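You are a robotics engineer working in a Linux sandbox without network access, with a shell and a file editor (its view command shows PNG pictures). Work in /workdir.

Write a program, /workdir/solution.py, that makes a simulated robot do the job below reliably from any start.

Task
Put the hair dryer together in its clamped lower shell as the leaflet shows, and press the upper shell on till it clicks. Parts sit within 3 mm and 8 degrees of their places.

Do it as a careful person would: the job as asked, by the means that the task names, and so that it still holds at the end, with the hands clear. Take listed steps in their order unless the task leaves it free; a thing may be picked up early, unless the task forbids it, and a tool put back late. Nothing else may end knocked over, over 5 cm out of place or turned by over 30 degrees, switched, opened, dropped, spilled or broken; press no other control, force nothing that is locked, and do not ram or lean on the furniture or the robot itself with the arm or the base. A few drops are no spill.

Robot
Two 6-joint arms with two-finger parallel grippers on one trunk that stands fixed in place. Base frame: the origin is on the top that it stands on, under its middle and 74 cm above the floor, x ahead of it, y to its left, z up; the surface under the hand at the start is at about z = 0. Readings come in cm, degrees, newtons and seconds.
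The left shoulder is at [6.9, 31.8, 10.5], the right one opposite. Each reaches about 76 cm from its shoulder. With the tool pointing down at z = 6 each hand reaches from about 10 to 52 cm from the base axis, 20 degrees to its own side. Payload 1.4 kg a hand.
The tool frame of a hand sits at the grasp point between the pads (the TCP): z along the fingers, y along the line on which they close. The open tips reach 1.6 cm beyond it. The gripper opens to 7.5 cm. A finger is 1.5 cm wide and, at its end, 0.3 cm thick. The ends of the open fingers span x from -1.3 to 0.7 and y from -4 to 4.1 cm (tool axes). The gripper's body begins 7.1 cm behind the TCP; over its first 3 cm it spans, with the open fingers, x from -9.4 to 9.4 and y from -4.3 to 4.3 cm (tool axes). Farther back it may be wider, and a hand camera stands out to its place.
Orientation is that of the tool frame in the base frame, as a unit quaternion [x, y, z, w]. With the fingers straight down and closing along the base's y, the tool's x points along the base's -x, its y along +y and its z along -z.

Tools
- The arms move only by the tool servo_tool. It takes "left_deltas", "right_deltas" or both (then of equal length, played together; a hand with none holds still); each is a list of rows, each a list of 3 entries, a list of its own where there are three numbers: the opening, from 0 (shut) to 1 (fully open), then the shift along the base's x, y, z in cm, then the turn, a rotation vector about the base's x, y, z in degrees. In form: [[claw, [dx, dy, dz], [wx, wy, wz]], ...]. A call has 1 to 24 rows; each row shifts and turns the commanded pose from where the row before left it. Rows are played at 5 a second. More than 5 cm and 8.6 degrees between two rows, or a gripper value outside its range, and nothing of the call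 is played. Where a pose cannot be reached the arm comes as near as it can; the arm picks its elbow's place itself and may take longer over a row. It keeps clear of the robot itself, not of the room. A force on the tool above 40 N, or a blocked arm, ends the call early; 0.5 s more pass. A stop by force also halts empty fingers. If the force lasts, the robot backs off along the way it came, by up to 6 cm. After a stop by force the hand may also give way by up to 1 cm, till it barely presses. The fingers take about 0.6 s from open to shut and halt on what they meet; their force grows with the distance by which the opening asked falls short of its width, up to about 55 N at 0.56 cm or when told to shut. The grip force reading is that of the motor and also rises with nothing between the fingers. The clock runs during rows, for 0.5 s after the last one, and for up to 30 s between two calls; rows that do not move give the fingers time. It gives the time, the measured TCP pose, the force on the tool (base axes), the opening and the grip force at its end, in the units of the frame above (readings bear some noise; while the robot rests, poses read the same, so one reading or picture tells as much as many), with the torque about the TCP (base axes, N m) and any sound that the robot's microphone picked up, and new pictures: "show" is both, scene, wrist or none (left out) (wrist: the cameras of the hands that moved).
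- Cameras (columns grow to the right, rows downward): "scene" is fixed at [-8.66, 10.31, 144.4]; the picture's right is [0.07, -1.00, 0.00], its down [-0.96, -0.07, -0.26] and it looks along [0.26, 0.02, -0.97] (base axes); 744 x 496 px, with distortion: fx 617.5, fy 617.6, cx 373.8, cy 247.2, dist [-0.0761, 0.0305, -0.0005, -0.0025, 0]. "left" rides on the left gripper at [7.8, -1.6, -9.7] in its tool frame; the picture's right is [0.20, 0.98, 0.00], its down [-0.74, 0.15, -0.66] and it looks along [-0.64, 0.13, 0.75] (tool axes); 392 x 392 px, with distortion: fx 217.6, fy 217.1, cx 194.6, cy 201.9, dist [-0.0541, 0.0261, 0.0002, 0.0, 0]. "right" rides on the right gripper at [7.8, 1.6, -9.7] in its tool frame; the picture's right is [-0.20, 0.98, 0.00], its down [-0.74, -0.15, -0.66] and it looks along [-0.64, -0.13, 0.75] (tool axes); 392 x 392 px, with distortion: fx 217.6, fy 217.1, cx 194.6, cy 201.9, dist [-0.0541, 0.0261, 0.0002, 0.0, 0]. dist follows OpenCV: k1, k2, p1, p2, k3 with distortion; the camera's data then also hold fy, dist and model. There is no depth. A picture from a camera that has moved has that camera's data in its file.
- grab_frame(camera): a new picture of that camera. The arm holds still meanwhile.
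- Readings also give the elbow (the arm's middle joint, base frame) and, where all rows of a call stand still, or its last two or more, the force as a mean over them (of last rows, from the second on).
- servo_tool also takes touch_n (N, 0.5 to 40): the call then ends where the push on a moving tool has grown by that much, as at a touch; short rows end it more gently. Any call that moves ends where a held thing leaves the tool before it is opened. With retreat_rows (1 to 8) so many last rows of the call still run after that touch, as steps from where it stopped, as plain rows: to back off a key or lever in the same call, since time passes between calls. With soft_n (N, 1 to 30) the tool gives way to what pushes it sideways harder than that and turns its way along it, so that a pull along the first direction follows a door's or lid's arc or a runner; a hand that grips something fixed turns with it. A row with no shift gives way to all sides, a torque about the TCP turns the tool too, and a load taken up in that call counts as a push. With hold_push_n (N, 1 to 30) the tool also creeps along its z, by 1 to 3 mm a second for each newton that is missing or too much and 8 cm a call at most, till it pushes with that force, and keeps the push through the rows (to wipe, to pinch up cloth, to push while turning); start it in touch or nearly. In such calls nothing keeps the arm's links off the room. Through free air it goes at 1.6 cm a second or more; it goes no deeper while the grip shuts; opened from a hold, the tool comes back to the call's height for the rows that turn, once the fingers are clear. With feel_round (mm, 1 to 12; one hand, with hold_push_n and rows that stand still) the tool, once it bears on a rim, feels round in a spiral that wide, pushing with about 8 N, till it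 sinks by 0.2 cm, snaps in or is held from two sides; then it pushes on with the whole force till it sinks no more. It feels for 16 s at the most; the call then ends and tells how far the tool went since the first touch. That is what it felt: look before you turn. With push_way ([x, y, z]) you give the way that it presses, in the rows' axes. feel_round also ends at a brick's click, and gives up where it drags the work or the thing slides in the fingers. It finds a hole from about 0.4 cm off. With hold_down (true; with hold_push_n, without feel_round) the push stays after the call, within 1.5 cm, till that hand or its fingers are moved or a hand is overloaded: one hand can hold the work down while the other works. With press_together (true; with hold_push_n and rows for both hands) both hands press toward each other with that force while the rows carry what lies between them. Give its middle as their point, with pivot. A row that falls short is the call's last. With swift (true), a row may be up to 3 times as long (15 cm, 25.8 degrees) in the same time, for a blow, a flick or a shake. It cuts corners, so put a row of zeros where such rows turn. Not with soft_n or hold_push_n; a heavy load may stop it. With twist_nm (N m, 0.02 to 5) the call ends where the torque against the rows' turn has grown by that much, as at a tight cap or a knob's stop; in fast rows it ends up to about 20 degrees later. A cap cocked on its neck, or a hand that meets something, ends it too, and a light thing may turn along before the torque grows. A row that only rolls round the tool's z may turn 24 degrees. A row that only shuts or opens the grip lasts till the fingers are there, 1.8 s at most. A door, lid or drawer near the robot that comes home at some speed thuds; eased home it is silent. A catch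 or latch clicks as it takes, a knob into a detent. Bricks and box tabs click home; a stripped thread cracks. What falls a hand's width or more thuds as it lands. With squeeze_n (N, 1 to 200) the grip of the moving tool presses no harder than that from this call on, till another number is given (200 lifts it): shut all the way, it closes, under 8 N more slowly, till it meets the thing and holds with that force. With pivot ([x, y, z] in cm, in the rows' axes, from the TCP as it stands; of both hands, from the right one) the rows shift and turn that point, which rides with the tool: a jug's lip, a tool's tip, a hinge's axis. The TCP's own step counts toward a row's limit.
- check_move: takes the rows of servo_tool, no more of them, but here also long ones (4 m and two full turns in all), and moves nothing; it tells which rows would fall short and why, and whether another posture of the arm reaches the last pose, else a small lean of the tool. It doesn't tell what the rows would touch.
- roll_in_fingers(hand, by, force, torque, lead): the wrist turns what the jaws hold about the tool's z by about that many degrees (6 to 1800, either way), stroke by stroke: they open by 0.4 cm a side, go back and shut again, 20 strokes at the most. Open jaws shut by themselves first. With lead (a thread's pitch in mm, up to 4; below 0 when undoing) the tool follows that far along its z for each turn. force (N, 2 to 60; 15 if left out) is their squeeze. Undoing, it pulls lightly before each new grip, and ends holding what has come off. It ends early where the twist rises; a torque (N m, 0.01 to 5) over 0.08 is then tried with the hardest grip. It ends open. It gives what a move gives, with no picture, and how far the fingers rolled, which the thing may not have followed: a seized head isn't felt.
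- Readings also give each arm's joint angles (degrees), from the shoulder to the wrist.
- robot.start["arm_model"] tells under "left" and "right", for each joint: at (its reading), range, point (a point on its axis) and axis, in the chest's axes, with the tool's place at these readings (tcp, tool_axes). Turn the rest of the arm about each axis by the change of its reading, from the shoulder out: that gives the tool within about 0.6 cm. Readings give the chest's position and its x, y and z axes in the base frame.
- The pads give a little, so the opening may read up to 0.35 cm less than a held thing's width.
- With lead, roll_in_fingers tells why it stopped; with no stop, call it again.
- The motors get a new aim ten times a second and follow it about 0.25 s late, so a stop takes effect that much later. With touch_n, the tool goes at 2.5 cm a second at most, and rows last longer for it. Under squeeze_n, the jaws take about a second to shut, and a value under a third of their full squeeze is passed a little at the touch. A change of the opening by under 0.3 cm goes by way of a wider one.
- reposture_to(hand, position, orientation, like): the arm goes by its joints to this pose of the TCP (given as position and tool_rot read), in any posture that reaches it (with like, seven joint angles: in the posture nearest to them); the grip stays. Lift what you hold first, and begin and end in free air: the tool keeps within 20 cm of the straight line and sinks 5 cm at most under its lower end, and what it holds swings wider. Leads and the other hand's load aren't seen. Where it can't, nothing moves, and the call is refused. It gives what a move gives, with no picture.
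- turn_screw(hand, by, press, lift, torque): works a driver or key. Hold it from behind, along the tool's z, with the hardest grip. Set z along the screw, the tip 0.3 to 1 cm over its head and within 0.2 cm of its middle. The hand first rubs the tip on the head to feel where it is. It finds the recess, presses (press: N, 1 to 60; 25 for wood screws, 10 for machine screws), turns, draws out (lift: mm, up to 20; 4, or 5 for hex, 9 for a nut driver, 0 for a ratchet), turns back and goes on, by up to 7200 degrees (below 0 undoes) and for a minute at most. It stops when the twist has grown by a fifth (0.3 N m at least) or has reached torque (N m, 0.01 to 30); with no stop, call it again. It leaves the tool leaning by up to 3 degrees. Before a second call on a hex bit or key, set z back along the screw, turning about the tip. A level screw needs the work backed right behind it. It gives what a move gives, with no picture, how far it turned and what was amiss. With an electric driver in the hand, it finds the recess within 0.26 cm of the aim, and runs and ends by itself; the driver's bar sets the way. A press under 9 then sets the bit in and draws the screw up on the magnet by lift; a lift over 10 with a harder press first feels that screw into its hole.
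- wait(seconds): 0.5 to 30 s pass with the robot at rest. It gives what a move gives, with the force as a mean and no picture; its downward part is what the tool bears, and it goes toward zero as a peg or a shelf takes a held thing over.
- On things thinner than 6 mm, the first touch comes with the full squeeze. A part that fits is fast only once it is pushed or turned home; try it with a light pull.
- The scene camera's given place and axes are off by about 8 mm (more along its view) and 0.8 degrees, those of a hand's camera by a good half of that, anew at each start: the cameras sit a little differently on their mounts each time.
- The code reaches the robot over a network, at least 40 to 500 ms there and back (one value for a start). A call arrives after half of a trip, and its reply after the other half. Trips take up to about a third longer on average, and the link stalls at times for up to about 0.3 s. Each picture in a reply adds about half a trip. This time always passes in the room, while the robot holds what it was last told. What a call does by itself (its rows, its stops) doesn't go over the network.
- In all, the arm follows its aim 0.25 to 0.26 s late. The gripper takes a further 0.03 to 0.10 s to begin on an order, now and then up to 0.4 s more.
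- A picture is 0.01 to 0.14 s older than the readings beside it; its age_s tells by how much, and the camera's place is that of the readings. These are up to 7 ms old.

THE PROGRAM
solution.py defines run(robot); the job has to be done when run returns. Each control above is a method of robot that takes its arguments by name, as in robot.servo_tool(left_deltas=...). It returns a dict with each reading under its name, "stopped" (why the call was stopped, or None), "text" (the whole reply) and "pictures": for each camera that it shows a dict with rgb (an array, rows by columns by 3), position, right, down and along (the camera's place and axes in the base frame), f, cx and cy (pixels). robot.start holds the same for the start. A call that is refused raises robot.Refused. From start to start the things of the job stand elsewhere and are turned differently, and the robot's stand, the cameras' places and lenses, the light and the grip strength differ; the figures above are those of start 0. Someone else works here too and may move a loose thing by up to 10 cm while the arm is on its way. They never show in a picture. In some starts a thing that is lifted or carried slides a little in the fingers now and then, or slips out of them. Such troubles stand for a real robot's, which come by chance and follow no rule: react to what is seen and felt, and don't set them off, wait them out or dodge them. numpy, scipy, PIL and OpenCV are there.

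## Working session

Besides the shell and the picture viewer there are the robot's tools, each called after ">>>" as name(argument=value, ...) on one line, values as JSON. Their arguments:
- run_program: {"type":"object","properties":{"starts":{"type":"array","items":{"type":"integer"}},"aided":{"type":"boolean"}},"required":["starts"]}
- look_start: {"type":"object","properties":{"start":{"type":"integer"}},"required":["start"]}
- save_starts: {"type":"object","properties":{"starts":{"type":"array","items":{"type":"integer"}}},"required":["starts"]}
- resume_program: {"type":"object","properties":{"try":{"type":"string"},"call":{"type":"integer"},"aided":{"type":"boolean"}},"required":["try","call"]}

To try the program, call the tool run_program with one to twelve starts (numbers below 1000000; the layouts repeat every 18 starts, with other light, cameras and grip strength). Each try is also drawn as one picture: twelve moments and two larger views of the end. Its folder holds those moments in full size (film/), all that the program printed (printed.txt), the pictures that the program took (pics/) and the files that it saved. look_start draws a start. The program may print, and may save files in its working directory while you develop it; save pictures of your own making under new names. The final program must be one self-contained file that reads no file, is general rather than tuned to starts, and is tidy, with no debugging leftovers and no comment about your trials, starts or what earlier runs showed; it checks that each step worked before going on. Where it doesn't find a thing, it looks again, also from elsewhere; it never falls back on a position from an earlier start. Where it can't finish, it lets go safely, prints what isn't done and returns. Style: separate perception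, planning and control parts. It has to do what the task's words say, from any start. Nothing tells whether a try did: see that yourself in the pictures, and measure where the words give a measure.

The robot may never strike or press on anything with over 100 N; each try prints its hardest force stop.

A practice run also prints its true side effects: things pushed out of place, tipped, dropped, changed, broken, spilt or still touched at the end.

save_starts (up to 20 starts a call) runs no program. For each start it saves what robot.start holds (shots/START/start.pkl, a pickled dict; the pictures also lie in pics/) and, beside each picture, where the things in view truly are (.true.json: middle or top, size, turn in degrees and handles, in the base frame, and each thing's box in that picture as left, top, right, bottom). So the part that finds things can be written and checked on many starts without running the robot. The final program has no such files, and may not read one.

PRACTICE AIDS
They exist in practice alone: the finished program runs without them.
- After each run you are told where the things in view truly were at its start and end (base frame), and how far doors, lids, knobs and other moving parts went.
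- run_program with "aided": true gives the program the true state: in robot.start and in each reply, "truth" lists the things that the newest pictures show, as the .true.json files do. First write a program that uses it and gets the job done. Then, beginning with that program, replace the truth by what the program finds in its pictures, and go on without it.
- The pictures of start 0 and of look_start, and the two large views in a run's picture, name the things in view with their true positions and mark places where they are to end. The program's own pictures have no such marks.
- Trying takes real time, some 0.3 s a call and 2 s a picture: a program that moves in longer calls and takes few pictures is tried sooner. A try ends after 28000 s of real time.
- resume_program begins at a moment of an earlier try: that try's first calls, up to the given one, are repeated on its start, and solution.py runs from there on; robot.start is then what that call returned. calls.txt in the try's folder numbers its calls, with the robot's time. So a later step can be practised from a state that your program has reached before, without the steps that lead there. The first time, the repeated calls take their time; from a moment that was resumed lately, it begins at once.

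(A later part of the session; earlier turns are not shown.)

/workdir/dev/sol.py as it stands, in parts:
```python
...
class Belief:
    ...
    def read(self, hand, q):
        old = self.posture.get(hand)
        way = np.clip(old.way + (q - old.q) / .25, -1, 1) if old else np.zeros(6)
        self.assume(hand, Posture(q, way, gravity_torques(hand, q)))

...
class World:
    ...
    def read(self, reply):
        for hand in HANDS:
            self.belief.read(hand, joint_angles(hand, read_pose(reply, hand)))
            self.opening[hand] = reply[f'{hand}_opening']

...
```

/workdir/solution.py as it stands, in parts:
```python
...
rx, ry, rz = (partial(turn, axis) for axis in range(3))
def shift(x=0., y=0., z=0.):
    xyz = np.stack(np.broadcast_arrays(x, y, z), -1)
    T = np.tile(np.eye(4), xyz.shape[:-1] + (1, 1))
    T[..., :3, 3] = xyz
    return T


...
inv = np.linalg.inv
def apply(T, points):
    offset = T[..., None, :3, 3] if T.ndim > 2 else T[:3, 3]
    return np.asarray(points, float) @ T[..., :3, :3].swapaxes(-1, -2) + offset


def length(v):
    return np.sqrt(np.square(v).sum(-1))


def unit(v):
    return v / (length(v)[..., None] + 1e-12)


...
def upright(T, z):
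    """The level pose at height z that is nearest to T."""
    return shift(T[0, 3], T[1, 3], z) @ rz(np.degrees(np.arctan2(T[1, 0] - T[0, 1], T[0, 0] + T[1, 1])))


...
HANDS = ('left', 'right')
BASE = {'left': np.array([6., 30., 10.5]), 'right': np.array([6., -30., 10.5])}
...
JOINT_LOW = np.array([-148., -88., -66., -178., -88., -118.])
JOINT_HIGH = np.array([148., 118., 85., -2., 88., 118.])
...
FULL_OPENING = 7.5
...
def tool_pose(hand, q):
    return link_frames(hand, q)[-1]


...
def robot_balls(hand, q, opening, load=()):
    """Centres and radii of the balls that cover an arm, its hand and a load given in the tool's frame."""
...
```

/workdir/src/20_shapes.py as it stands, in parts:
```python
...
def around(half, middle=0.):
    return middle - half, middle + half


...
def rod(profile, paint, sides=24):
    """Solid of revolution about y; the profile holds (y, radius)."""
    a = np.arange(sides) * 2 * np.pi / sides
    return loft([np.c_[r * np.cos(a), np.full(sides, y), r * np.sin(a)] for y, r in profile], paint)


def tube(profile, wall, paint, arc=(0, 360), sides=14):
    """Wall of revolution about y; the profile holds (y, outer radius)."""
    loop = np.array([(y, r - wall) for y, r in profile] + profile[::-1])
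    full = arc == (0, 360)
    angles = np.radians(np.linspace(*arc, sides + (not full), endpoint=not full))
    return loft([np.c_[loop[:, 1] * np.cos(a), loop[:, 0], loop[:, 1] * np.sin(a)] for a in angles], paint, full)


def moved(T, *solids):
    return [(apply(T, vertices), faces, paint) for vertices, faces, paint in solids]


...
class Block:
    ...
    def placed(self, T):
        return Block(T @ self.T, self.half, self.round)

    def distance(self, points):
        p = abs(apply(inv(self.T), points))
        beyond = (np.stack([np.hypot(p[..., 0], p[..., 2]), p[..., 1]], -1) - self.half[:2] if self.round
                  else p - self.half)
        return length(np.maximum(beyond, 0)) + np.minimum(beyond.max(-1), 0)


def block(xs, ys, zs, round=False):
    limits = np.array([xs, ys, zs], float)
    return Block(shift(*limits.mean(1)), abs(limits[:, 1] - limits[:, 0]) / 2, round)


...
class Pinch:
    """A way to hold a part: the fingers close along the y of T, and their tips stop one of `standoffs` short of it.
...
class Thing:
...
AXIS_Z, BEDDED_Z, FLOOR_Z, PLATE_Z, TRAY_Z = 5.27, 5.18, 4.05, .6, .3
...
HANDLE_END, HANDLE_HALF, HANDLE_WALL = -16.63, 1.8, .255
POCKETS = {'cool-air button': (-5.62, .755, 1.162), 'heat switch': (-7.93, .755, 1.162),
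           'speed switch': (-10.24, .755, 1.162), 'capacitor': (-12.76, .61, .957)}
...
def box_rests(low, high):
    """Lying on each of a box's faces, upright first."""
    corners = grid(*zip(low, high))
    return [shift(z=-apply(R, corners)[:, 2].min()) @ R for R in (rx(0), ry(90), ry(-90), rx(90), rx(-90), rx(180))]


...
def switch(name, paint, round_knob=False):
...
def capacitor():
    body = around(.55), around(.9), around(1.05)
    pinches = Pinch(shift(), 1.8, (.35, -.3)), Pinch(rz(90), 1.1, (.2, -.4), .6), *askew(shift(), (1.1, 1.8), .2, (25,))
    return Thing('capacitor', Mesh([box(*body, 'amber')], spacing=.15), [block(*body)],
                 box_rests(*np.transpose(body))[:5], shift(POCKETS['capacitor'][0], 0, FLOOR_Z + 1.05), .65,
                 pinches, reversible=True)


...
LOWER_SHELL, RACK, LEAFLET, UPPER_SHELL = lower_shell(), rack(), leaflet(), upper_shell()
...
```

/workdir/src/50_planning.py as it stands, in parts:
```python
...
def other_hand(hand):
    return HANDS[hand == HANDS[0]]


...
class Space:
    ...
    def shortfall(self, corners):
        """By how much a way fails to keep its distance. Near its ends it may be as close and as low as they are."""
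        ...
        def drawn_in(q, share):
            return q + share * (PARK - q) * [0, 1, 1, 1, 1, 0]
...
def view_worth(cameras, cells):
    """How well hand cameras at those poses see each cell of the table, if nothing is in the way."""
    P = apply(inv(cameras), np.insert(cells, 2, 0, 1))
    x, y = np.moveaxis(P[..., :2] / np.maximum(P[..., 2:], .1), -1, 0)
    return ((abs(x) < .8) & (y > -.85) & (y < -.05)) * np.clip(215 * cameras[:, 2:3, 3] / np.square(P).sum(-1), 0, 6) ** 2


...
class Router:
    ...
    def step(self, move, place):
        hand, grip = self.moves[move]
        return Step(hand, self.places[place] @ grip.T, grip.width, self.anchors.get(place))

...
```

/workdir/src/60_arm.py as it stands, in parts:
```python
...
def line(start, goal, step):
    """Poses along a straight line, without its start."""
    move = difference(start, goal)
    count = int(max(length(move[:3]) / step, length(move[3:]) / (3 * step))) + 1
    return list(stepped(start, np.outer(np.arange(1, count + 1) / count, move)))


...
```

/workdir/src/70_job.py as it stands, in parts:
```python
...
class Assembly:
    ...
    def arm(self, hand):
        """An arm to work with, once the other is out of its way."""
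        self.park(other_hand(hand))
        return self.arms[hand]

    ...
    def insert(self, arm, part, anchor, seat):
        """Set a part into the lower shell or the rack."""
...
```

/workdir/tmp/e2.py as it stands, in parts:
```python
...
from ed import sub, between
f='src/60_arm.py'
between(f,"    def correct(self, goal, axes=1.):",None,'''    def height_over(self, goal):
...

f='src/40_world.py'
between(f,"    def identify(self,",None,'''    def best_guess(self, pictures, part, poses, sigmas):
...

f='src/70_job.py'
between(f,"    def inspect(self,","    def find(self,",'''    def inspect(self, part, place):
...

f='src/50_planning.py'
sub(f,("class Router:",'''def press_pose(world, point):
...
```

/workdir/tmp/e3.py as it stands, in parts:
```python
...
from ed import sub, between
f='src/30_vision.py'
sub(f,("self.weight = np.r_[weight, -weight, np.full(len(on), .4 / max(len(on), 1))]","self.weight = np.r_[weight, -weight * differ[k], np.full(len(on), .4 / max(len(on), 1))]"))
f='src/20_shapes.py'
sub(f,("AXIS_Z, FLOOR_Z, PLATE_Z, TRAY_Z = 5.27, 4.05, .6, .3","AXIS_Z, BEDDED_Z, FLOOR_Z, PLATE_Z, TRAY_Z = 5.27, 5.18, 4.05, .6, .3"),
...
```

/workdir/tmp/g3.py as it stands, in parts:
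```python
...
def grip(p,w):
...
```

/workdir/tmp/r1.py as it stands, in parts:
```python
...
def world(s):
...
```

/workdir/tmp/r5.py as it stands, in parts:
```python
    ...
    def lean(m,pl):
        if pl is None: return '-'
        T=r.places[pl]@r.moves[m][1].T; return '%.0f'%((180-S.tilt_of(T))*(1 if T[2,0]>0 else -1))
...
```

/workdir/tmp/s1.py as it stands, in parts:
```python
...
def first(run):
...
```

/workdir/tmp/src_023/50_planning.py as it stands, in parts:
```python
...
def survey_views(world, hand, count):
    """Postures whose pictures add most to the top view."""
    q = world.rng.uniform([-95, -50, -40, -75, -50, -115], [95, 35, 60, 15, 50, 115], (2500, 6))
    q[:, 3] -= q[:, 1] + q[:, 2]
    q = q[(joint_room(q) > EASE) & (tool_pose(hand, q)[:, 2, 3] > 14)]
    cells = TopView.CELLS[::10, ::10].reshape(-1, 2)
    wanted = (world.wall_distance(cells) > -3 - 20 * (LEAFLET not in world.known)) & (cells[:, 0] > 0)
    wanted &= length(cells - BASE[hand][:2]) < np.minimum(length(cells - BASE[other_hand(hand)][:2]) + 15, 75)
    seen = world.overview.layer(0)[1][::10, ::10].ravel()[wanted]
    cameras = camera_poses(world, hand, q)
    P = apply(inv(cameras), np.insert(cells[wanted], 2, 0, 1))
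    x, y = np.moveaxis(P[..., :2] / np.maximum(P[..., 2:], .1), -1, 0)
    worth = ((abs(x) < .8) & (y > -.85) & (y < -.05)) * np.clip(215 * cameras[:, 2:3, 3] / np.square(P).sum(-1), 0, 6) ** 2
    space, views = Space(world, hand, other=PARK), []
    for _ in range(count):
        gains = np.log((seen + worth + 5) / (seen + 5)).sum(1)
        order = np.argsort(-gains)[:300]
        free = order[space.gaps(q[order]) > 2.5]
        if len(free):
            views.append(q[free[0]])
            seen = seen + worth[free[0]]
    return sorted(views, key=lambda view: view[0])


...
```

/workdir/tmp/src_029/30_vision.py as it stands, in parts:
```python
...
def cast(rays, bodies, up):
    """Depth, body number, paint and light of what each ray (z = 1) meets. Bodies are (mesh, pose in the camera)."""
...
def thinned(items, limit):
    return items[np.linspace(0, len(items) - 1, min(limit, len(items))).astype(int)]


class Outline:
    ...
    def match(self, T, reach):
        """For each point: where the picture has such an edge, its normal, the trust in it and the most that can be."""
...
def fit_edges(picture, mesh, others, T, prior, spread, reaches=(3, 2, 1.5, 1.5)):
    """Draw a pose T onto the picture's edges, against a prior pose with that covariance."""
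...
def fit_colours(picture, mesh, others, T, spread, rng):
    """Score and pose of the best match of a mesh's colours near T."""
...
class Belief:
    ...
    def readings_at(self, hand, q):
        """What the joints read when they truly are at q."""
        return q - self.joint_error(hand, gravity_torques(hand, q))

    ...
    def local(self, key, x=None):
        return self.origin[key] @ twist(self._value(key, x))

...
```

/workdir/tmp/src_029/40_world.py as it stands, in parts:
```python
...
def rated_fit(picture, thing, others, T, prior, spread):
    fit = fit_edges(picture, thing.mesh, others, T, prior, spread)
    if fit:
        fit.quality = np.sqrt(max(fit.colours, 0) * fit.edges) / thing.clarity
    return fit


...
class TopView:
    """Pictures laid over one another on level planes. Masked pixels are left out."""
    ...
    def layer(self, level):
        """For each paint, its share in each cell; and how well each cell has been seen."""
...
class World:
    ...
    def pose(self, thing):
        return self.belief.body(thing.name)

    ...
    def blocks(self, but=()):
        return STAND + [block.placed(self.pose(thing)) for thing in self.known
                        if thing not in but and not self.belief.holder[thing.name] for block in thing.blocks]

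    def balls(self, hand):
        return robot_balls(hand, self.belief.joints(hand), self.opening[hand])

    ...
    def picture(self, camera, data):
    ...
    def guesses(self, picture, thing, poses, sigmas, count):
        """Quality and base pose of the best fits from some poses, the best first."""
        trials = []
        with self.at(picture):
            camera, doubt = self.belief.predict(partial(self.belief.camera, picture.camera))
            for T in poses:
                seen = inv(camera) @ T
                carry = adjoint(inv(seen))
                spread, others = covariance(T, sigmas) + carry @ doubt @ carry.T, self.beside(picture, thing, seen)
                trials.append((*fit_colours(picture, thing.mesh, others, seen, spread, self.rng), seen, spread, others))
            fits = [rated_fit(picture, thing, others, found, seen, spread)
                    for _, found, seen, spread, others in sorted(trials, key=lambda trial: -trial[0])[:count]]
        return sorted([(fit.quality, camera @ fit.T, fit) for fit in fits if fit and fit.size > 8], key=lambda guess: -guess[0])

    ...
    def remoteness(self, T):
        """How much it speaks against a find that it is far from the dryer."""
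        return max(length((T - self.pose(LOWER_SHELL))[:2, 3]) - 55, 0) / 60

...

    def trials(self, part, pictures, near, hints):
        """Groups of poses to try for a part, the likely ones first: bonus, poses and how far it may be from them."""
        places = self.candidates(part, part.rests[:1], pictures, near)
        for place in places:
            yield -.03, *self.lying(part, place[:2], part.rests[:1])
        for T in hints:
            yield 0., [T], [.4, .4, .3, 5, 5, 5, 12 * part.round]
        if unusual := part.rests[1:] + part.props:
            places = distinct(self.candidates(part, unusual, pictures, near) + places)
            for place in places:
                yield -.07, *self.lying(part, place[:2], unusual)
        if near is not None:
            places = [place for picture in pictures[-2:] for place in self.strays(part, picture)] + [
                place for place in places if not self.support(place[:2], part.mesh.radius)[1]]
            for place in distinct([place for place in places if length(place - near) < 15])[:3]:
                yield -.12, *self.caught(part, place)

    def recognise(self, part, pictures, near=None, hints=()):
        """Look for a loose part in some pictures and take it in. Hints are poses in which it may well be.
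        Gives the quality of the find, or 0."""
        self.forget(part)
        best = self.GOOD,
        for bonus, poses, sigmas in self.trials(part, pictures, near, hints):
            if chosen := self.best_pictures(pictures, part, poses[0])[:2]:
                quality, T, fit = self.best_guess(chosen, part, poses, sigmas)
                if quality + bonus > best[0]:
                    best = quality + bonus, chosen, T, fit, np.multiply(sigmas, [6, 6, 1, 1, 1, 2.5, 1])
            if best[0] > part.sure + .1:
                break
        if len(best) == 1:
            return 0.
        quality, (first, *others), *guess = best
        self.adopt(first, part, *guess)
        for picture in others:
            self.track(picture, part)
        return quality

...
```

```bash
cd /workdir && cp -r src tmp/src_034 && python - <<'E'
import glob
for f in sorted(glob.glob('src/*.py')):
    L=open(f).read().split('\n')
    last=-9
    for i,l in enumerate(L):
        if len(l)>120:
            a=i-1 if L[i-1].rstrip().endswith((',','(')) or not L[i-1].rstrip().endswith((')',':',']','"""')) else i
            b=i
            while L[b].rstrip().endswith(',') or (b==i and L[b].count('[')>L[b].count(']')): b+=1
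            for j in range(max(a,last+1),b+1): print(f'{f[4:6]}:{j+1}|{L[j]}')
            last=b; print()
E
```

```text
20:19|    'felt': ((170, 172, 165), ('pale', 'grey', 'cream')),
20:20|    'paper': ((215, 215, 200), ('pale',)), 'print': ((95, 115, 125), ('blue', 'grey', 'dark', 'orange', 'amber', 'tan')),
20:21|    'metal': ((135, 135, 135), ('grey', 'pale', 'dark')), 'grey': ((85, 85, 85), ('dark', 'grey')),
20:22|    'dark': ((62, 62, 62), ('dark',)), 'black': ((42, 42, 42), ('dark', 'grey')), 'blue': ((75, 112, 140), ('blue',)),
20:23|    'tan': ((165, 145, 95), ('tan', 'dark')), 'wire': ((75, 72, 65), ('tan', 'dark', 'grey')),
20:24|    'hollow': ((95, 90, 78), ('tan', 'dark', 'grey', 'shadow', 'orange')),
20:25|    'teal': ((50, 135, 135), ('teal',)), 'red': ((165, 45, 40), ('red',)), 'yellow': ((200, 165, 40), ('yellow',)),
20:26|    'band': ((165, 165, 160), ('teal', 'red', 'yellow', 'grey', 'pale')),
20:27|    'amber': ((205, 110, 35), ('amber',)), 'orange': ((180, 75, 35), ('orange', 'amber'))}

20:223|DISCS = {'nozzle grille': (shift(-1, -5, 3), 2.56, 11.845, 'metal'), 'lint filter': (shift(0, 0, 4.1), 3.6, -3.115, 'felt'),
20:224|         'intake grille': (shift(0, 5, 4.1), 3.6, -4.32, 'grey')}

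20:242|    blocks = [block(*plate), block(around(4.01), (-5.01, 3.6), (1.3, AXIS_Z)), block(around(3.), (3.6, 12.45), (2.3, AXIS_Z)),
20:243|              block((HANDLE_END, -4), around(HANDLE_HALF), (3.75, 4.7)), *(block(*clamp) for clamp in CLAMPS),
20:244|              block((HANDLE_END, -15.5), around(HANDLE_HALF), (3.75, AXIS_Z)),
20:245|              *(block((HANDLE_END, -4), (s * inner, s * HANDLE_HALF), (3.75, AXIS_Z)) for s in (-1, 1))]

20:261|    pictures = [[(1.5, 22.2), (6.6, 23.3), (8.5, 18), (3.2, 17)], [(9.8, 17.6), (17, 20.5), (17, 14.1), (10.8, 14.1)],
20:262|                [(17.5, 20), (22.8, 21.5), (24.6, 16.3), (19.2, 15.2)], [(27.4, 18.4), (33, 20.5), (33, 14.1), (28.5, 14.1)],
20:263|                [(33.5, 20), (38.8, 21.5), (40.6, 16.3), (35.2, 15.2)], [(1, 1), (16.9, 1), (15, 10.7), (1, 10.7)],
20:264|                [(17.5, 7), (23, 9.5), (24.8, 3.5), (19.3, 2.2)], [(25.4, 8.8), (31, 10.4), (32.6, 5), (27.2, 3.7)],
20:265|                [(33.5, 2.4), (40.7, 2.4), (40.7, 10.8), (33.5, 10.8)]]

20:286|    fins = [solid for angle in (30, 90, 150) for solid in moved(ry(angle), box(around(2.6), around(2.7), around(.04), 'tan'))]

20:298|    mesh = Mesh([tube([(-2.01, 3.63), (2.01, 3.63)], .23, 'cream', sides=36), rod([(1.7, 1.35), (3.25, 1.35)], 'metal')],
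20:299|                [rod([(-1.2, 3.1), (0, 3.1)], 'orange'), rod([(-1.85, 1.1), (1.7, 1.1)], 'orange'),
20:300|                 rod([(0, 3.2), (1.2, 3.2)], 'hollow'), tube([(-1.9, 3.37), (1.9, 3.37)], .03, 'hollow', sides=36)])

20:313|    return Thing(name, Mesh([rod([(-.2, radius), (.2, radius)], paint, 36)]), [drum(radius, around(.2))],
20:314|                 [shift(z=.2) @ rx(90)], shift(0, y, BEDDED_Z), 1.5, (Pinch(shift(), .4, (radius - 1.,)), *across), props,
20:315|                 reversible=True, round=True, sure=.78)

20:326|    return Thing(name, Mesh([box(*body, paint), band, *cap], spacing=.15), [block(*body[:2], (-.95, 1.25)), block(*knob)],
20:327|                 box_rests((-.7, -1.1, -.95), (.7, 1.1, 2.15))[:5], shift(POCKETS[name][0], 0, FLOOR_Z + .95), .65, pinches,
20:328|                 reversible=True)


20:342|    rests = [shift(z=z + .02 * bool(tip)) @ ry(tip) @ rx(roll) for roll, z in ((0, 1.18), (90, 1.08)) for tip in (0, 16, -16)]

20:343|    pinches = (Pinch(shift(), 2.16, (.45, .15, -.4)), Pinch(rx(90), 2.36, (.15,), 1.),
20:344|               Pinch(shift(-.3) @ rz(90), 4.6, (-.45, -.15), 1.5), Pinch(ry(16) @ shift(-.3, 0, -.35) @ rz(90), 4.7, (-.45, -.2), 4.),
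20:345|               *askew(shift(), (.49, 2.16), .15, (25,)))

20:346|    return Thing('cord sleeve', Mesh([box(*flange, 'grey'), *stubs], spacing=.15),
20:347|                 [block(*flange), drum(.6, (-2.6, 2.)).placed(rz(-90))], rests, shift(-16.03, 0, FLOOR_Z + 1.18), 1.2, pinches,
20:348|                 brinks=[shift(z=1.53) @ rx(roll) for roll in (-25, 25)], lookalike=True, mimic=rx(90))

20:360|    return Thing('upper shell', mesh, [drum(4., (-5.01, 3.6)), drum(3., (3.6, 12.45)), block(xs, around(HANDLE_HALF), (0, top))],
20:361|                 [shift()], shift(z=AXIS_Z), 1.9,
20:362|                 (Pinch(shift(-7.5, 0, .35), 3.6, (0., .2)), Pinch(shift(-11, 0, .35), 3.6, (0., .2), .5),
20:363|                  Pinch(shift(0, 8, .35) @ rz(90), 5.96, (0.,), 4), *rim))

20:369|PARTS = [heater(), fan(), disc('nozzle grille'), disc('lint filter'), disc('intake grille'),
20:370|         switch('cool-air button', 'teal', round_knob=True), switch('heat switch', 'red'), switch('speed switch', 'yellow'),
20:371|         capacitor(), sleeve(), UPPER_SHELL]

30:69|            tone = np.r_[tone[0] if glaring.sum() > len(alike) / 2 else np.percentile(alike[:, 0], 60), np.median(alike[:, 1:], 0)]

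30:184|        alike = (unit(slope - .5 * slope.mean(-1, keepdims=True)) * unit(step - .5 * step.mean(-1, keepdims=True))[:, None]).sum(-1)

30:214|        inward, weight = self.gap * normal[k] * (1 - 2 * side[:, None]), .6 * outline.weight[k] / outline.weight[k].sum()

40:216|                solids = [solid for mesh, T in self.bodies(picture) if mesh not in shown for solid in moved(T, *mesh.solids)
40:217|                          if solid[2] != PAINT['blue']]

40:240|        fit = fit_edges(picture, picture.gripper, [], fit_colours(picture, picture.gripper, [], T, spread, self.rng)[1], T, spread)

40:250|        return rated_fit(picture, thing, others, fit_colours(picture, thing.mesh, others, T, spread, self.rng)[1], T, spread)

40:284|        column, row = (picture.lens.project(points) + .5).astype(int).T
40:285|        own, opposite = (cast(points / points[:, 2:], [(part.mesh, T @ rz(yaw)), *others], picture.pose[2, :3])[2] for yaw in (0, 180))

40:300|        return sorted([(fit.quality, camera @ fit.T, fit) for fit in fits if fit and fit.size > 8], key=lambda guess: -guess[0])

40:322|                found += [(*guess, picture) for guess in self.guesses(picture, likeness, [T], [2, 2, .03, .05, .05, 4], 1)]

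40:337|            behind = [upright(self.pose(LOWER_SHELL), 0) @ shift(11, y) for y in (-4, 0, 4) if LOWER_SHELL in self.known]

40:355|            matches = [(score - self.remoteness(T), T) for rest in rests for score, T in view.matches(part, rest, allowed, 3)]

40:398|        """The best fit from some poses: its quality in all the pictures, the pose it came from and its fit to the first."""

40:399|        best = 0., None, None
40:400|        for quality, T, fit in self.guesses(pictures[0], part, poses, sigmas, max(5, len(poses) // 8))[:3 + len(poses) // 50]:

40:415|        return poses, [.6, .6, *([.05, 1, 1] if even and part is not UPPER_SHELL else [.3, tilt, tilt]), 12, 12 * part.round]

40:419|        turns = Rotation.concatenate([Rotation.create_group('I') * Rotation.random(random_state=self.rng) for _ in range(3)])

50:45|        self.opening = world.opening[hand] if opening is None else opening
50:46|        self.other = world.balls(other_hand(hand)) if other is None else robot_balls(other_hand(hand), other, FULL_OPENING)

50:48|        part = world.held(hand) if loaded else None
50:49|        self.load = [np.insert(apply(world.belief.local(part.name), thinned(part.mesh.points, 80)), 3, .05, 1)] if part else []

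50:70|            gaps.append((length(points[:, :, None] - self.other[0][near]) - sizes[:, None] - self.other[1][near]).min((1, 2)) - 1)

50:84|        for lean, axis in [(0, outward)] + [(lean, axis) for lean in (12, 24, 36) for axis in (T[:3, 1], -T[:3, 1], outward)]:

50:108|        if length(ends[0, :3, 3] - ends[1, :3, 3]) < 10 and abs(goal - start).max() < 40 and self.shortfall([start, goal]) <= 0:

50:118|            p, r = (drawn_in(q, self.world.rng.uniform()) + self.world.rng.normal(0, [15, 10, 10, 10, 10, 30]) for q in (a, b))

50:144|    return ((abs(x) < .8) & (y > -.85) & (y < -.05)) * np.clip(215 * cameras[:, 2:3, 3] / np.square(P).sum(-1), 0, 6) ** 2

50:168|    seen, worth = world.overview.layer(0)[1][::10, ::10].ravel()[wanted], view_worth(camera_poses(world, hand, q), cells[wanted])

50:197|    cost += 4 * (np.min([block.distance(lines).min(1) for block in world.blocks(but)], 0) < .4) + 6 * (past_arm.min((1, 2)) < 2)

50:244|    x, y, yaw = grid(np.arange(10, 68, 5), np.arange(-55, 66, 5), np.arange(0, 180 if part.reversible and not part.round else 360, 30)).T

50:249|    at = tuple(np.moveaxis(np.clip((outline - TopView.CELLS[0, 0]) / TopView.CELL, 0, np.subtract(taken.shape, 1)), -1, 0).astype(int))

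50:263|        cost = np.hypot(lean, side) / 20 + np.exp(-room / 8) + abs(q[0, :, 5]) / 200 + length(world.pose(LOWER_SHELL)[:3, 3] - BASE[hand]) / 50

50:310|        cost = grip.cost + (.6 + .6 * seated) * (lean[places] / 40) ** 2 + seated * np.maximum(reach[places] - 52, 0) / 8

60:44|        plain = tool_pose(self.hand, np.clip(self.world.belief.readings_at(self.hand, q), JOINT_LOW + .5, JOINT_HIGH - .5))

60:131|        """Come down in short steps to that height over a pose. The joints do not turn back, so friction stays the same."""

70:88|        views = [(*view, hand) for hand in HANDS if (view := close_view(self.world, hand, place, thing.mesh.radius, [thing], eyes))]

70:210|        return -.36 < self.world.opening[arm.hand] - self.world.widths[arm.hand] < .3 and self.world.opening[arm.hand] > .1

70:330|            self.insert(arm, part, step.anchor, inv(world.pose(step.anchor)) @ step.tool @ world.belief.local(part.name))
```

```bash
cd /workdir && cat > tmp/wrap.py <<'E'
import re
def edit(f, *pairs):
    s=open(f).read()
    for a,b in pairs:
        assert s.count(a)==1,(f,a,s.count(a))
        s=s.replace(a,b)
    open(f,'w').write(s)
def brk(f, *items):
    """(text before the break, text after it, text on the same line to align with)"""
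    s=open(f).read()
    for before,after,align in items:
        key=before+' '+after
        assert s.count(key)==1,(f,key,s.count(key))
        i=s.index(key); a=s.rfind('\n',0,i)+1; line=s[a:s.index('\n',i)]
        col=align if isinstance(align,int) else line.index(align)
        s=s[:i]+before+'\n'+' '*col+after+s[i+len(key):]
    open(f,'w').write(s)
S='src/20_shapes.py'
edit(S,
 ("""('pale', 'grey', 'cream')),
    'paper': ((215, 215, 200), ('pale',)), 'print'""","""('pale', 'grey', 'cream')), 'paper': ((215, 215, 200), ('pale',)),
    'print'"""),
 ("""(2.3, AXIS_Z)),
              block((HANDLE_END, -4), around(HANDLE_HALF), (3.75, 4.7)), *(block""","""(2.3, AXIS_Z)), block((HANDLE_END, -4), around(HANDLE_HALF), (3.75, 4.7)),
              *(block"""),
 ("""(19.2, 15.2)], [(27.4, 18.4), (33, 20.5), (33, 14.1), (28.5, 14.1)],
""","""(19.2, 15.2)],
                [(27.4, 18.4), (33, 20.5), (33, 14.1), (28.5, 14.1)],
"""),
 ("""*across), props,
                 reversible""","""*across),
                 props, reversible"""),
 ("""(-.95, 1.25)), block(*knob)],
                 box_rests((-.7, -1.1, -.95), (.7, 1.1, 2.15))[:5], shift(POCKETS[name][0], 0, FLOOR_Z + .95), .65, pinches,
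                 reversible=True)""","""(-.95, 1.25)), block(*knob)], box_rests((-.7, -1.1, -.95), (.7, 1.1, 2.15))[:5],
                 shift(POCKETS[name][0], 0, FLOOR_Z + .95), .65, pinches, reversible=True)"""),
 ("""(0, top))],
                 [shift()], shift(z=AXIS_Z), 1.9,""","""(0, top))],
                 [shift()], shift(z=AXIS_Z), 1.9,"""),
 ("""switch('heat switch', 'red'), switch('speed switch', 'yellow'),
         capacitor()""","""switch('heat switch', 'red'),
         switch('speed switch', 'yellow'), capacitor()"""))
brk(S,
 ("11.845, 'metal'),","'lint filter'","'nozzle"),
 ("(1.3, AXIS_Z)),","block(around(3.), (3.6, 12.45), (2.3","block(*plate)"),
 ("fins = [solid for angle in (30, 90, 150)","for solid","solid for angle"),
 (".23, 'cream', sides=36),","rod(","tube(["),
 ("band, *cap], spacing=.15),","[block","name, Mesh"),
 ("@ ry(tip) @ rx(roll)","for roll","shift(z=z +"),
 ("(-.45, -.15), 1.5),","Pinch(ry(16)","Pinch(shift(-.3) @"),
 (".placed(rz(-90))], rests,","shift(-16.03","[block(*flange)"),
 ("Thing('upper shell', mesh,","[drum","'upper shell'"))
brk('src/30_vision.py',
 ("np.percentile(alike[:, 0], 60),","np.median","tone[0] if"),
 ("keepdims=True))","* unit(step","unit(slope"))
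edit('src/30_vision.py',
 ("inward, weight = self.gap * normal[k] * (1 - 2 * side[:, None]), .6 *","inward = self.gap * normal[k] * (1 - 2 * side[:, None])\n        weight = .6 *"))
W='src/40_world.py'
edit(W,
 ("""if mesh not in shown for solid in moved(T, *mesh.solids)
                          if solid""","""if mesh not in shown
                          for solid in moved(T, *mesh.solids) if solid"""),
 ("""fit = fit_edges(picture, picture.gripper, [], fit_colours(picture, picture.gripper, [], T, spread, self.rng)[1], T, spread)""",
  """rough = fit_colours(picture, picture.gripper, [], T, spread, self.rng)[1]
        fit = fit_edges(picture, picture.gripper, [], rough, T, spread)"""),
 ("""return rated_fit(picture, thing, others, fit_colours(picture, thing.mesh, others, T, spread, self.rng)[1], T, spread)""",
  """rough = fit_colours(picture, thing.mesh, others, T, spread, self.rng)[1]
        return rated_fit(picture, thing, others, rough, T, spread)"""),
 ('"""The best fit from some poses: its quality in all the pictures, the pose it came from and its fit to the first."""',
  '"""The best fit from some poses: its quality in all pictures, the pose it came from, its fit to the first."""'),
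 ("        trials = []\n","        matches = []\n"),
 ("trials.append((*fit_colours(picture, thing.mesh, others, seen, spread, self.rng), seen, spread, others))",
  "matches.append((*fit_colours(picture, thing.mesh, others, seen, spread, self.rng),\n                                seen, spread, others))"),
 ("sorted(trials, key=lambda trial: -trial[0])","sorted(matches, key=lambda match: -match[0])"),
 ("def trials(","def hypotheses("),("self.trials(","self.hypotheses("))
brk(W,
 ("picture.pose[2, :3])[2]","for yaw in (0, 180))","cast(points / points"),
 ("if fit and fit.size > 8],","key=","[(fit.quality"),
 ("found += [(*guess, picture)","for guess in self.guesses(picture, likeness","(*guess"),
 ("@ shift(11, y)","for y","upright("),
 ("(score - self.remoteness(T), T)","for rest","(score - self"),
 ("self.guesses(pictures[0], part, poses, sigmas,","max(5","pictures[0], part"),
 ("[.3, tilt, tilt]),","12, 12",".6, .6"),
 ("Rotation.random(random_state=self.rng)","for _","Rotation.create_group"))
P='src/50_planning.py'
edit(P,
 ("self.other = world.balls(other_hand(hand)) if other is None else robot_balls(other_hand(hand), other, FULL_OPENING)",
  "self.other = (world.balls(other_hand(hand)) if other is None\n                      else robot_balls(other_hand(hand), other, FULL_OPENING))"),
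 ("self.load = [np.insert(apply(world.belief.local(part.name), thinned(part.mesh.points, 80)), 3, .05, 1)] if part else []",
  "self.load = ([np.insert(apply(world.belief.local(part.name), thinned(part.mesh.points, 80)), 3, .05, 1)]\n                     if part else [])"),
 ("if length(ends[0, :3, 3] - ends[1, :3, 3]) < 10 and abs(goal - start).max() < 40 and self.shortfall([start, goal]) <= 0:",
  "near = length(ends[0, :3, 3] - ends[1, :3, 3]) < 10 and abs(goal - start).max() < 40\n        if near and self.shortfall([start, goal]) <= 0:"),
 ("return ((abs(x) < .8) & (y > -.85) & (y < -.05)) * np.clip(","in_view = (abs(x) < .8) & (y > -.85) & (y < -.05)\n    return in_view * np.clip("),
 ("seen, worth = world.overview.layer(0)[1][::10, ::10].ravel()[wanted], view_worth(","seen = world.overview.layer(0)[1][::10, ::10].ravel()[wanted]\n    worth = view_worth("),
 ("cost += 4 * (np.min([block.distance(lines).min(1) for block in world.blocks(but)], 0) < .4) + 6 * (past_arm.min((1, 2)) < 2)",
  "cost += (4 * (np.min([block.distance(lines).min(1) for block in world.blocks(but)], 0) < .4)\n             + 6 * (past_arm.min((1, 2)) < 2))"),
 ("at = tuple(np.moveaxis(np.clip((outline - TopView.CELLS[0, 0]) / TopView.CELL, 0, np.subtract(taken.shape, 1)), -1, 0).astype(int))",
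  "covered = np.clip((outline - TopView.CELLS[0, 0]) / TopView.CELL, 0, np.subtract(taken.shape, 1))\n    at = tuple(np.moveaxis(covered, -1, 0).astype(int))"),
 ("cost = np.hypot(lean, side) / 20 + np.exp(-room / 8) + abs(q[0, :, 5]) / 200 + length(world.pose(LOWER_SHELL)[:3, 3] - BASE[hand]) / 50",
  "cost = (np.hypot(lean, side) / 20 + np.exp(-room / 8) + abs(q[0, :, 5]) / 200\n                + length(world.pose(LOWER_SHELL)[:3, 3] - BASE[hand]) / 50)"),
 ("cost = grip.cost + (.6 + .6 * seated) * (lean[places] / 40) ** 2 + seated * np.maximum(reach[places] - 52, 0) / 8",
  "cost = (grip.cost + (.6 + .6 * seated) * (lean[places] / 40) ** 2\n                + seated * np.maximum(reach[places] - 52, 0) / 8)"))
brk(P,
 ("self.other[0][near]) - sizes[:, None]","- self.other[1]","length(points[:, :, None]"),
 ("for lean in (12, 24, 36)","for axis in (T[:3, 1]","(lean, axis) for"),
 ("[15, 10, 10, 10, 10, 30])","for q in (a, b)","drawn_in(q"),
 ("np.arange(-55, 66, 5),","np.arange(0, 180","np.arange(10, 68"))
edit('src/60_arm.py',
 ("plain = tool_pose(self.hand, np.clip(self.world.belief.readings_at(self.hand, q), JOINT_LOW + .5, JOINT_HIGH - .5))",
  "readings = np.clip(self.world.belief.readings_at(self.hand, q), JOINT_LOW + .5, JOINT_HIGH - .5)\n        plain = tool_pose(self.hand, readings)"),
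 ('"""Come down in short steps to that height over a pose. The joints do not turn back, so friction stays the same."""',
  '"""Come down in short steps to that height over a pose. No joint turns back, so friction stays the same."""'))
J='src/70_job.py'
brk(J,("views = [(*view, hand) for hand in HANDS","if (view","(*view"))
edit(J,
 ("return -.36 < self.world.opening[arm.hand] - self.world.widths[arm.hand] < .3 and self.world.opening[arm.hand] > .1",
  "opening = self.world.opening[arm.hand]\n        return -.36 < opening - self.world.widths[arm.hand] < .3 and opening > .1"),
 ("self.insert(arm, part, step.anchor, inv(world.pose(step.anchor)) @ step.tool @ world.belief.local(part.name))",
  "seat = inv(world.pose(step.anchor)) @ step.tool @ world.belief.local(part.name)\n            self.insert(arm, part, step.anchor, seat)"))
E
python tmp/wrap.py && ./build.sh && awk 'length($0)>120 {print FNR": "$0}' solution.py | cut -c1-160; python - <<'E'
import ast,difflib
a=ast.unparse(ast.parse(open('/workdir/runs/034_start129/solution.py').read())).split('\n')
b=ast.unparse(ast.parse(open('/workdir/solution.py').read())).split('\n')
for l in difflib.unified_diff(a,b,n=0,lineterm=''):
    if not l.startswith('@@'): print(l[:190])
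E
python - <<'E'
# a new local name must not shadow one that its function already used
import ast
old=ast.parse(open('/workdir/runs/034_start129/solution.py').read()); new=ast.parse(open('/workdir/solution.py').read())
F=lambda t:[n for n in ast.walk(t) if isinstance(n,ast.FunctionDef)]
for f,g in zip(F(old),F(new)):
    if ast.dump(f)!=ast.dump(g):
        names=lambda n:{x.id for x in ast.walk(n) if isinstance(x,ast.Name)}|{a.arg for a in n.args.args}
        print(g.name,'new:',names(g)-names(f),'gone:',names(f)-names(g))
E
```

```text
--- 
+++ 
-        inward, weight = (self.gap * normal[k] * (1 - 2 * side[:, None]), 0.6 * outline.weight[k] / outline.weight[k].sum())
+        inward = self.gap * normal[k] * (1 - 2 * side[:, None])
+        weight = 0.6 * outline.weight[k] / outline.weight[k].sum()
-        fit = fit_edges(picture, picture.gripper, [], fit_colours(picture, picture.gripper, [], T, spread, self.rng)[1], T, spread)
+        rough = fit_colours(picture, picture.gripper, [], T, spread, self.rng)[1]
+        fit = fit_edges(picture, picture.gripper, [], rough, T, spread)
-        return rated_fit(picture, thing, others, fit_colours(picture, thing.mesh, others, T, spread, self.rng)[1], T, spread)
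+        rough = fit_colours(picture, thing.mesh, others, T, spread, self.rng)[1]
+        return rated_fit(picture, thing, others, rough, T, spread)
-        trials = []
+        matches = []
-                trials.append((*fit_colours(picture, thing.mesh, others, seen, spread, self.rng), seen, spread, others))
-            fits = [rated_fit(picture, thing, others, found, seen, spread) for _, found, seen, spread, others in sorted(trials, key=lambda trial: -trial[0])[:count]]
+                matches.append((*fit_colours(picture, thing.mesh, others, seen, spread, self.rng), seen, spread, others))
+            fits = [rated_fit(picture, thing, others, found, seen, spread) for _, found, seen, spread, others in sorted(matches, key=lambda match: -match[0])[:count]]
-        """The best fit from some poses: its quality in all the pictures, the pose it came from and its fit to the first."""
+        """The best fit from some poses: its quality in all pictures, the pose it came from, its fit to the first."""
-    def trials(self, part, pictures, near, hints):
+    def hypotheses(self, part, pictures, near, hints):
-        for bonus, poses, sigmas in self.trials(part, pictures, near, hints):
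+        for bonus, poses, sigmas in self.hypotheses(part, pictures, near, hints):
-        if length(ends[0, :3, 3] - ends[1, :3, 3]) < 10 and abs(goal - start).max() < 40 and (self.shortfall([start, goal]) <= 0):
+        near = length(ends[0, :3, 3] - ends[1, :3, 3]) < 10 and abs(goal - start).max() < 40
+        if near and self.shortfall([start, goal]) <= 0:
-    return ((abs(x) < 0.8) & (y > -0.85) & (y < -0.05)) * np.clip(215 * cameras[:, 2:3, 3] / np.square(P).sum(-1), 0, 6) ** 2
+    in_view = (abs(x) < 0.8) & (y > -0.85) & (y < -0.05)
+    return in_view * np.clip(215 * cameras[:, 2:3, 3] / np.square(P).sum(-1), 0, 6) ** 2
-    seen, worth = (world.overview.layer(0)[1][::10, ::10].ravel()[wanted], view_worth(camera_poses(world, hand, q), cells[wanted]))
+    seen = world.overview.layer(0)[1][::10, ::10].ravel()[wanted]
+    worth = view_worth(camera_poses(world, hand, q), cells[wanted])
-    at = tuple(np.moveaxis(np.clip((outline - TopView.CELLS[0, 0]) / TopView.CELL, 0, np.subtract(taken.shape, 1)), -1, 0).astype(int))
+    covered = np.clip((outline - TopView.CELLS[0, 0]) / TopView.CELL, 0, np.subtract(taken.shape, 1))
+    at = tuple(np.moveaxis(covered, -1, 0).astype(int))
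-        plain = tool_pose(self.hand, np.clip(self.world.belief.readings_at(self.hand, q), JOINT_LOW + 0.5, JOINT_HIGH - 0.5))
+        readings = np.clip(self.world.belief.readings_at(self.hand, q), JOINT_LOW + 0.5, JOINT_HIGH - 0.5)
+        plain = tool_pose(self.hand, readings)
-        """Come down in short steps to that height over a pose. The joints do not turn back, so friction stays the same."""
+        """Come down in short steps to that height over a pose. No joint turns back, so friction stays the same."""
-        return -0.36 < self.world.opening[arm.hand] - self.world.widths[arm.hand] < 0.3 and self.world.opening[arm.hand] > 0.1
+        opening = self.world.opening[arm.hand]
+        return -0.36 < opening - self.world.widths[arm.hand] < 0.3 and opening > 0.1
-            self.insert(arm, part, step.anchor, inv(world.pose(step.anchor)) @ step.tool @ world.belief.local(part.name))
+            seat = inv(world.pose(step.anchor)) @ step.tool @ world.belief.local(part.name)
+            self.insert(arm, part, step.anchor, seat)
view_worth new: {'in_view'} gone: set()
survey_views new: set() gone: set()
table_places new: {'covered'} gone: set()
__init__ new: set() gone: set()
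calibrate new: {'rough'} gone: set()
fit new: {'rough'} gone: set()
guesses new: {'match', 'matches'} gone: {'trial', 'trials'}
best_guess new: set() gone: set()
hypotheses new: set() gone: set()
recognise new: set() gone: set()
path new: {'near'} gone: set()
command_at new: {'readings'} gone: set()
line_up new: set() gone: set()
holds new: {'opening'} gone: set()
carry_out new: {'seat'} gone: set()
```

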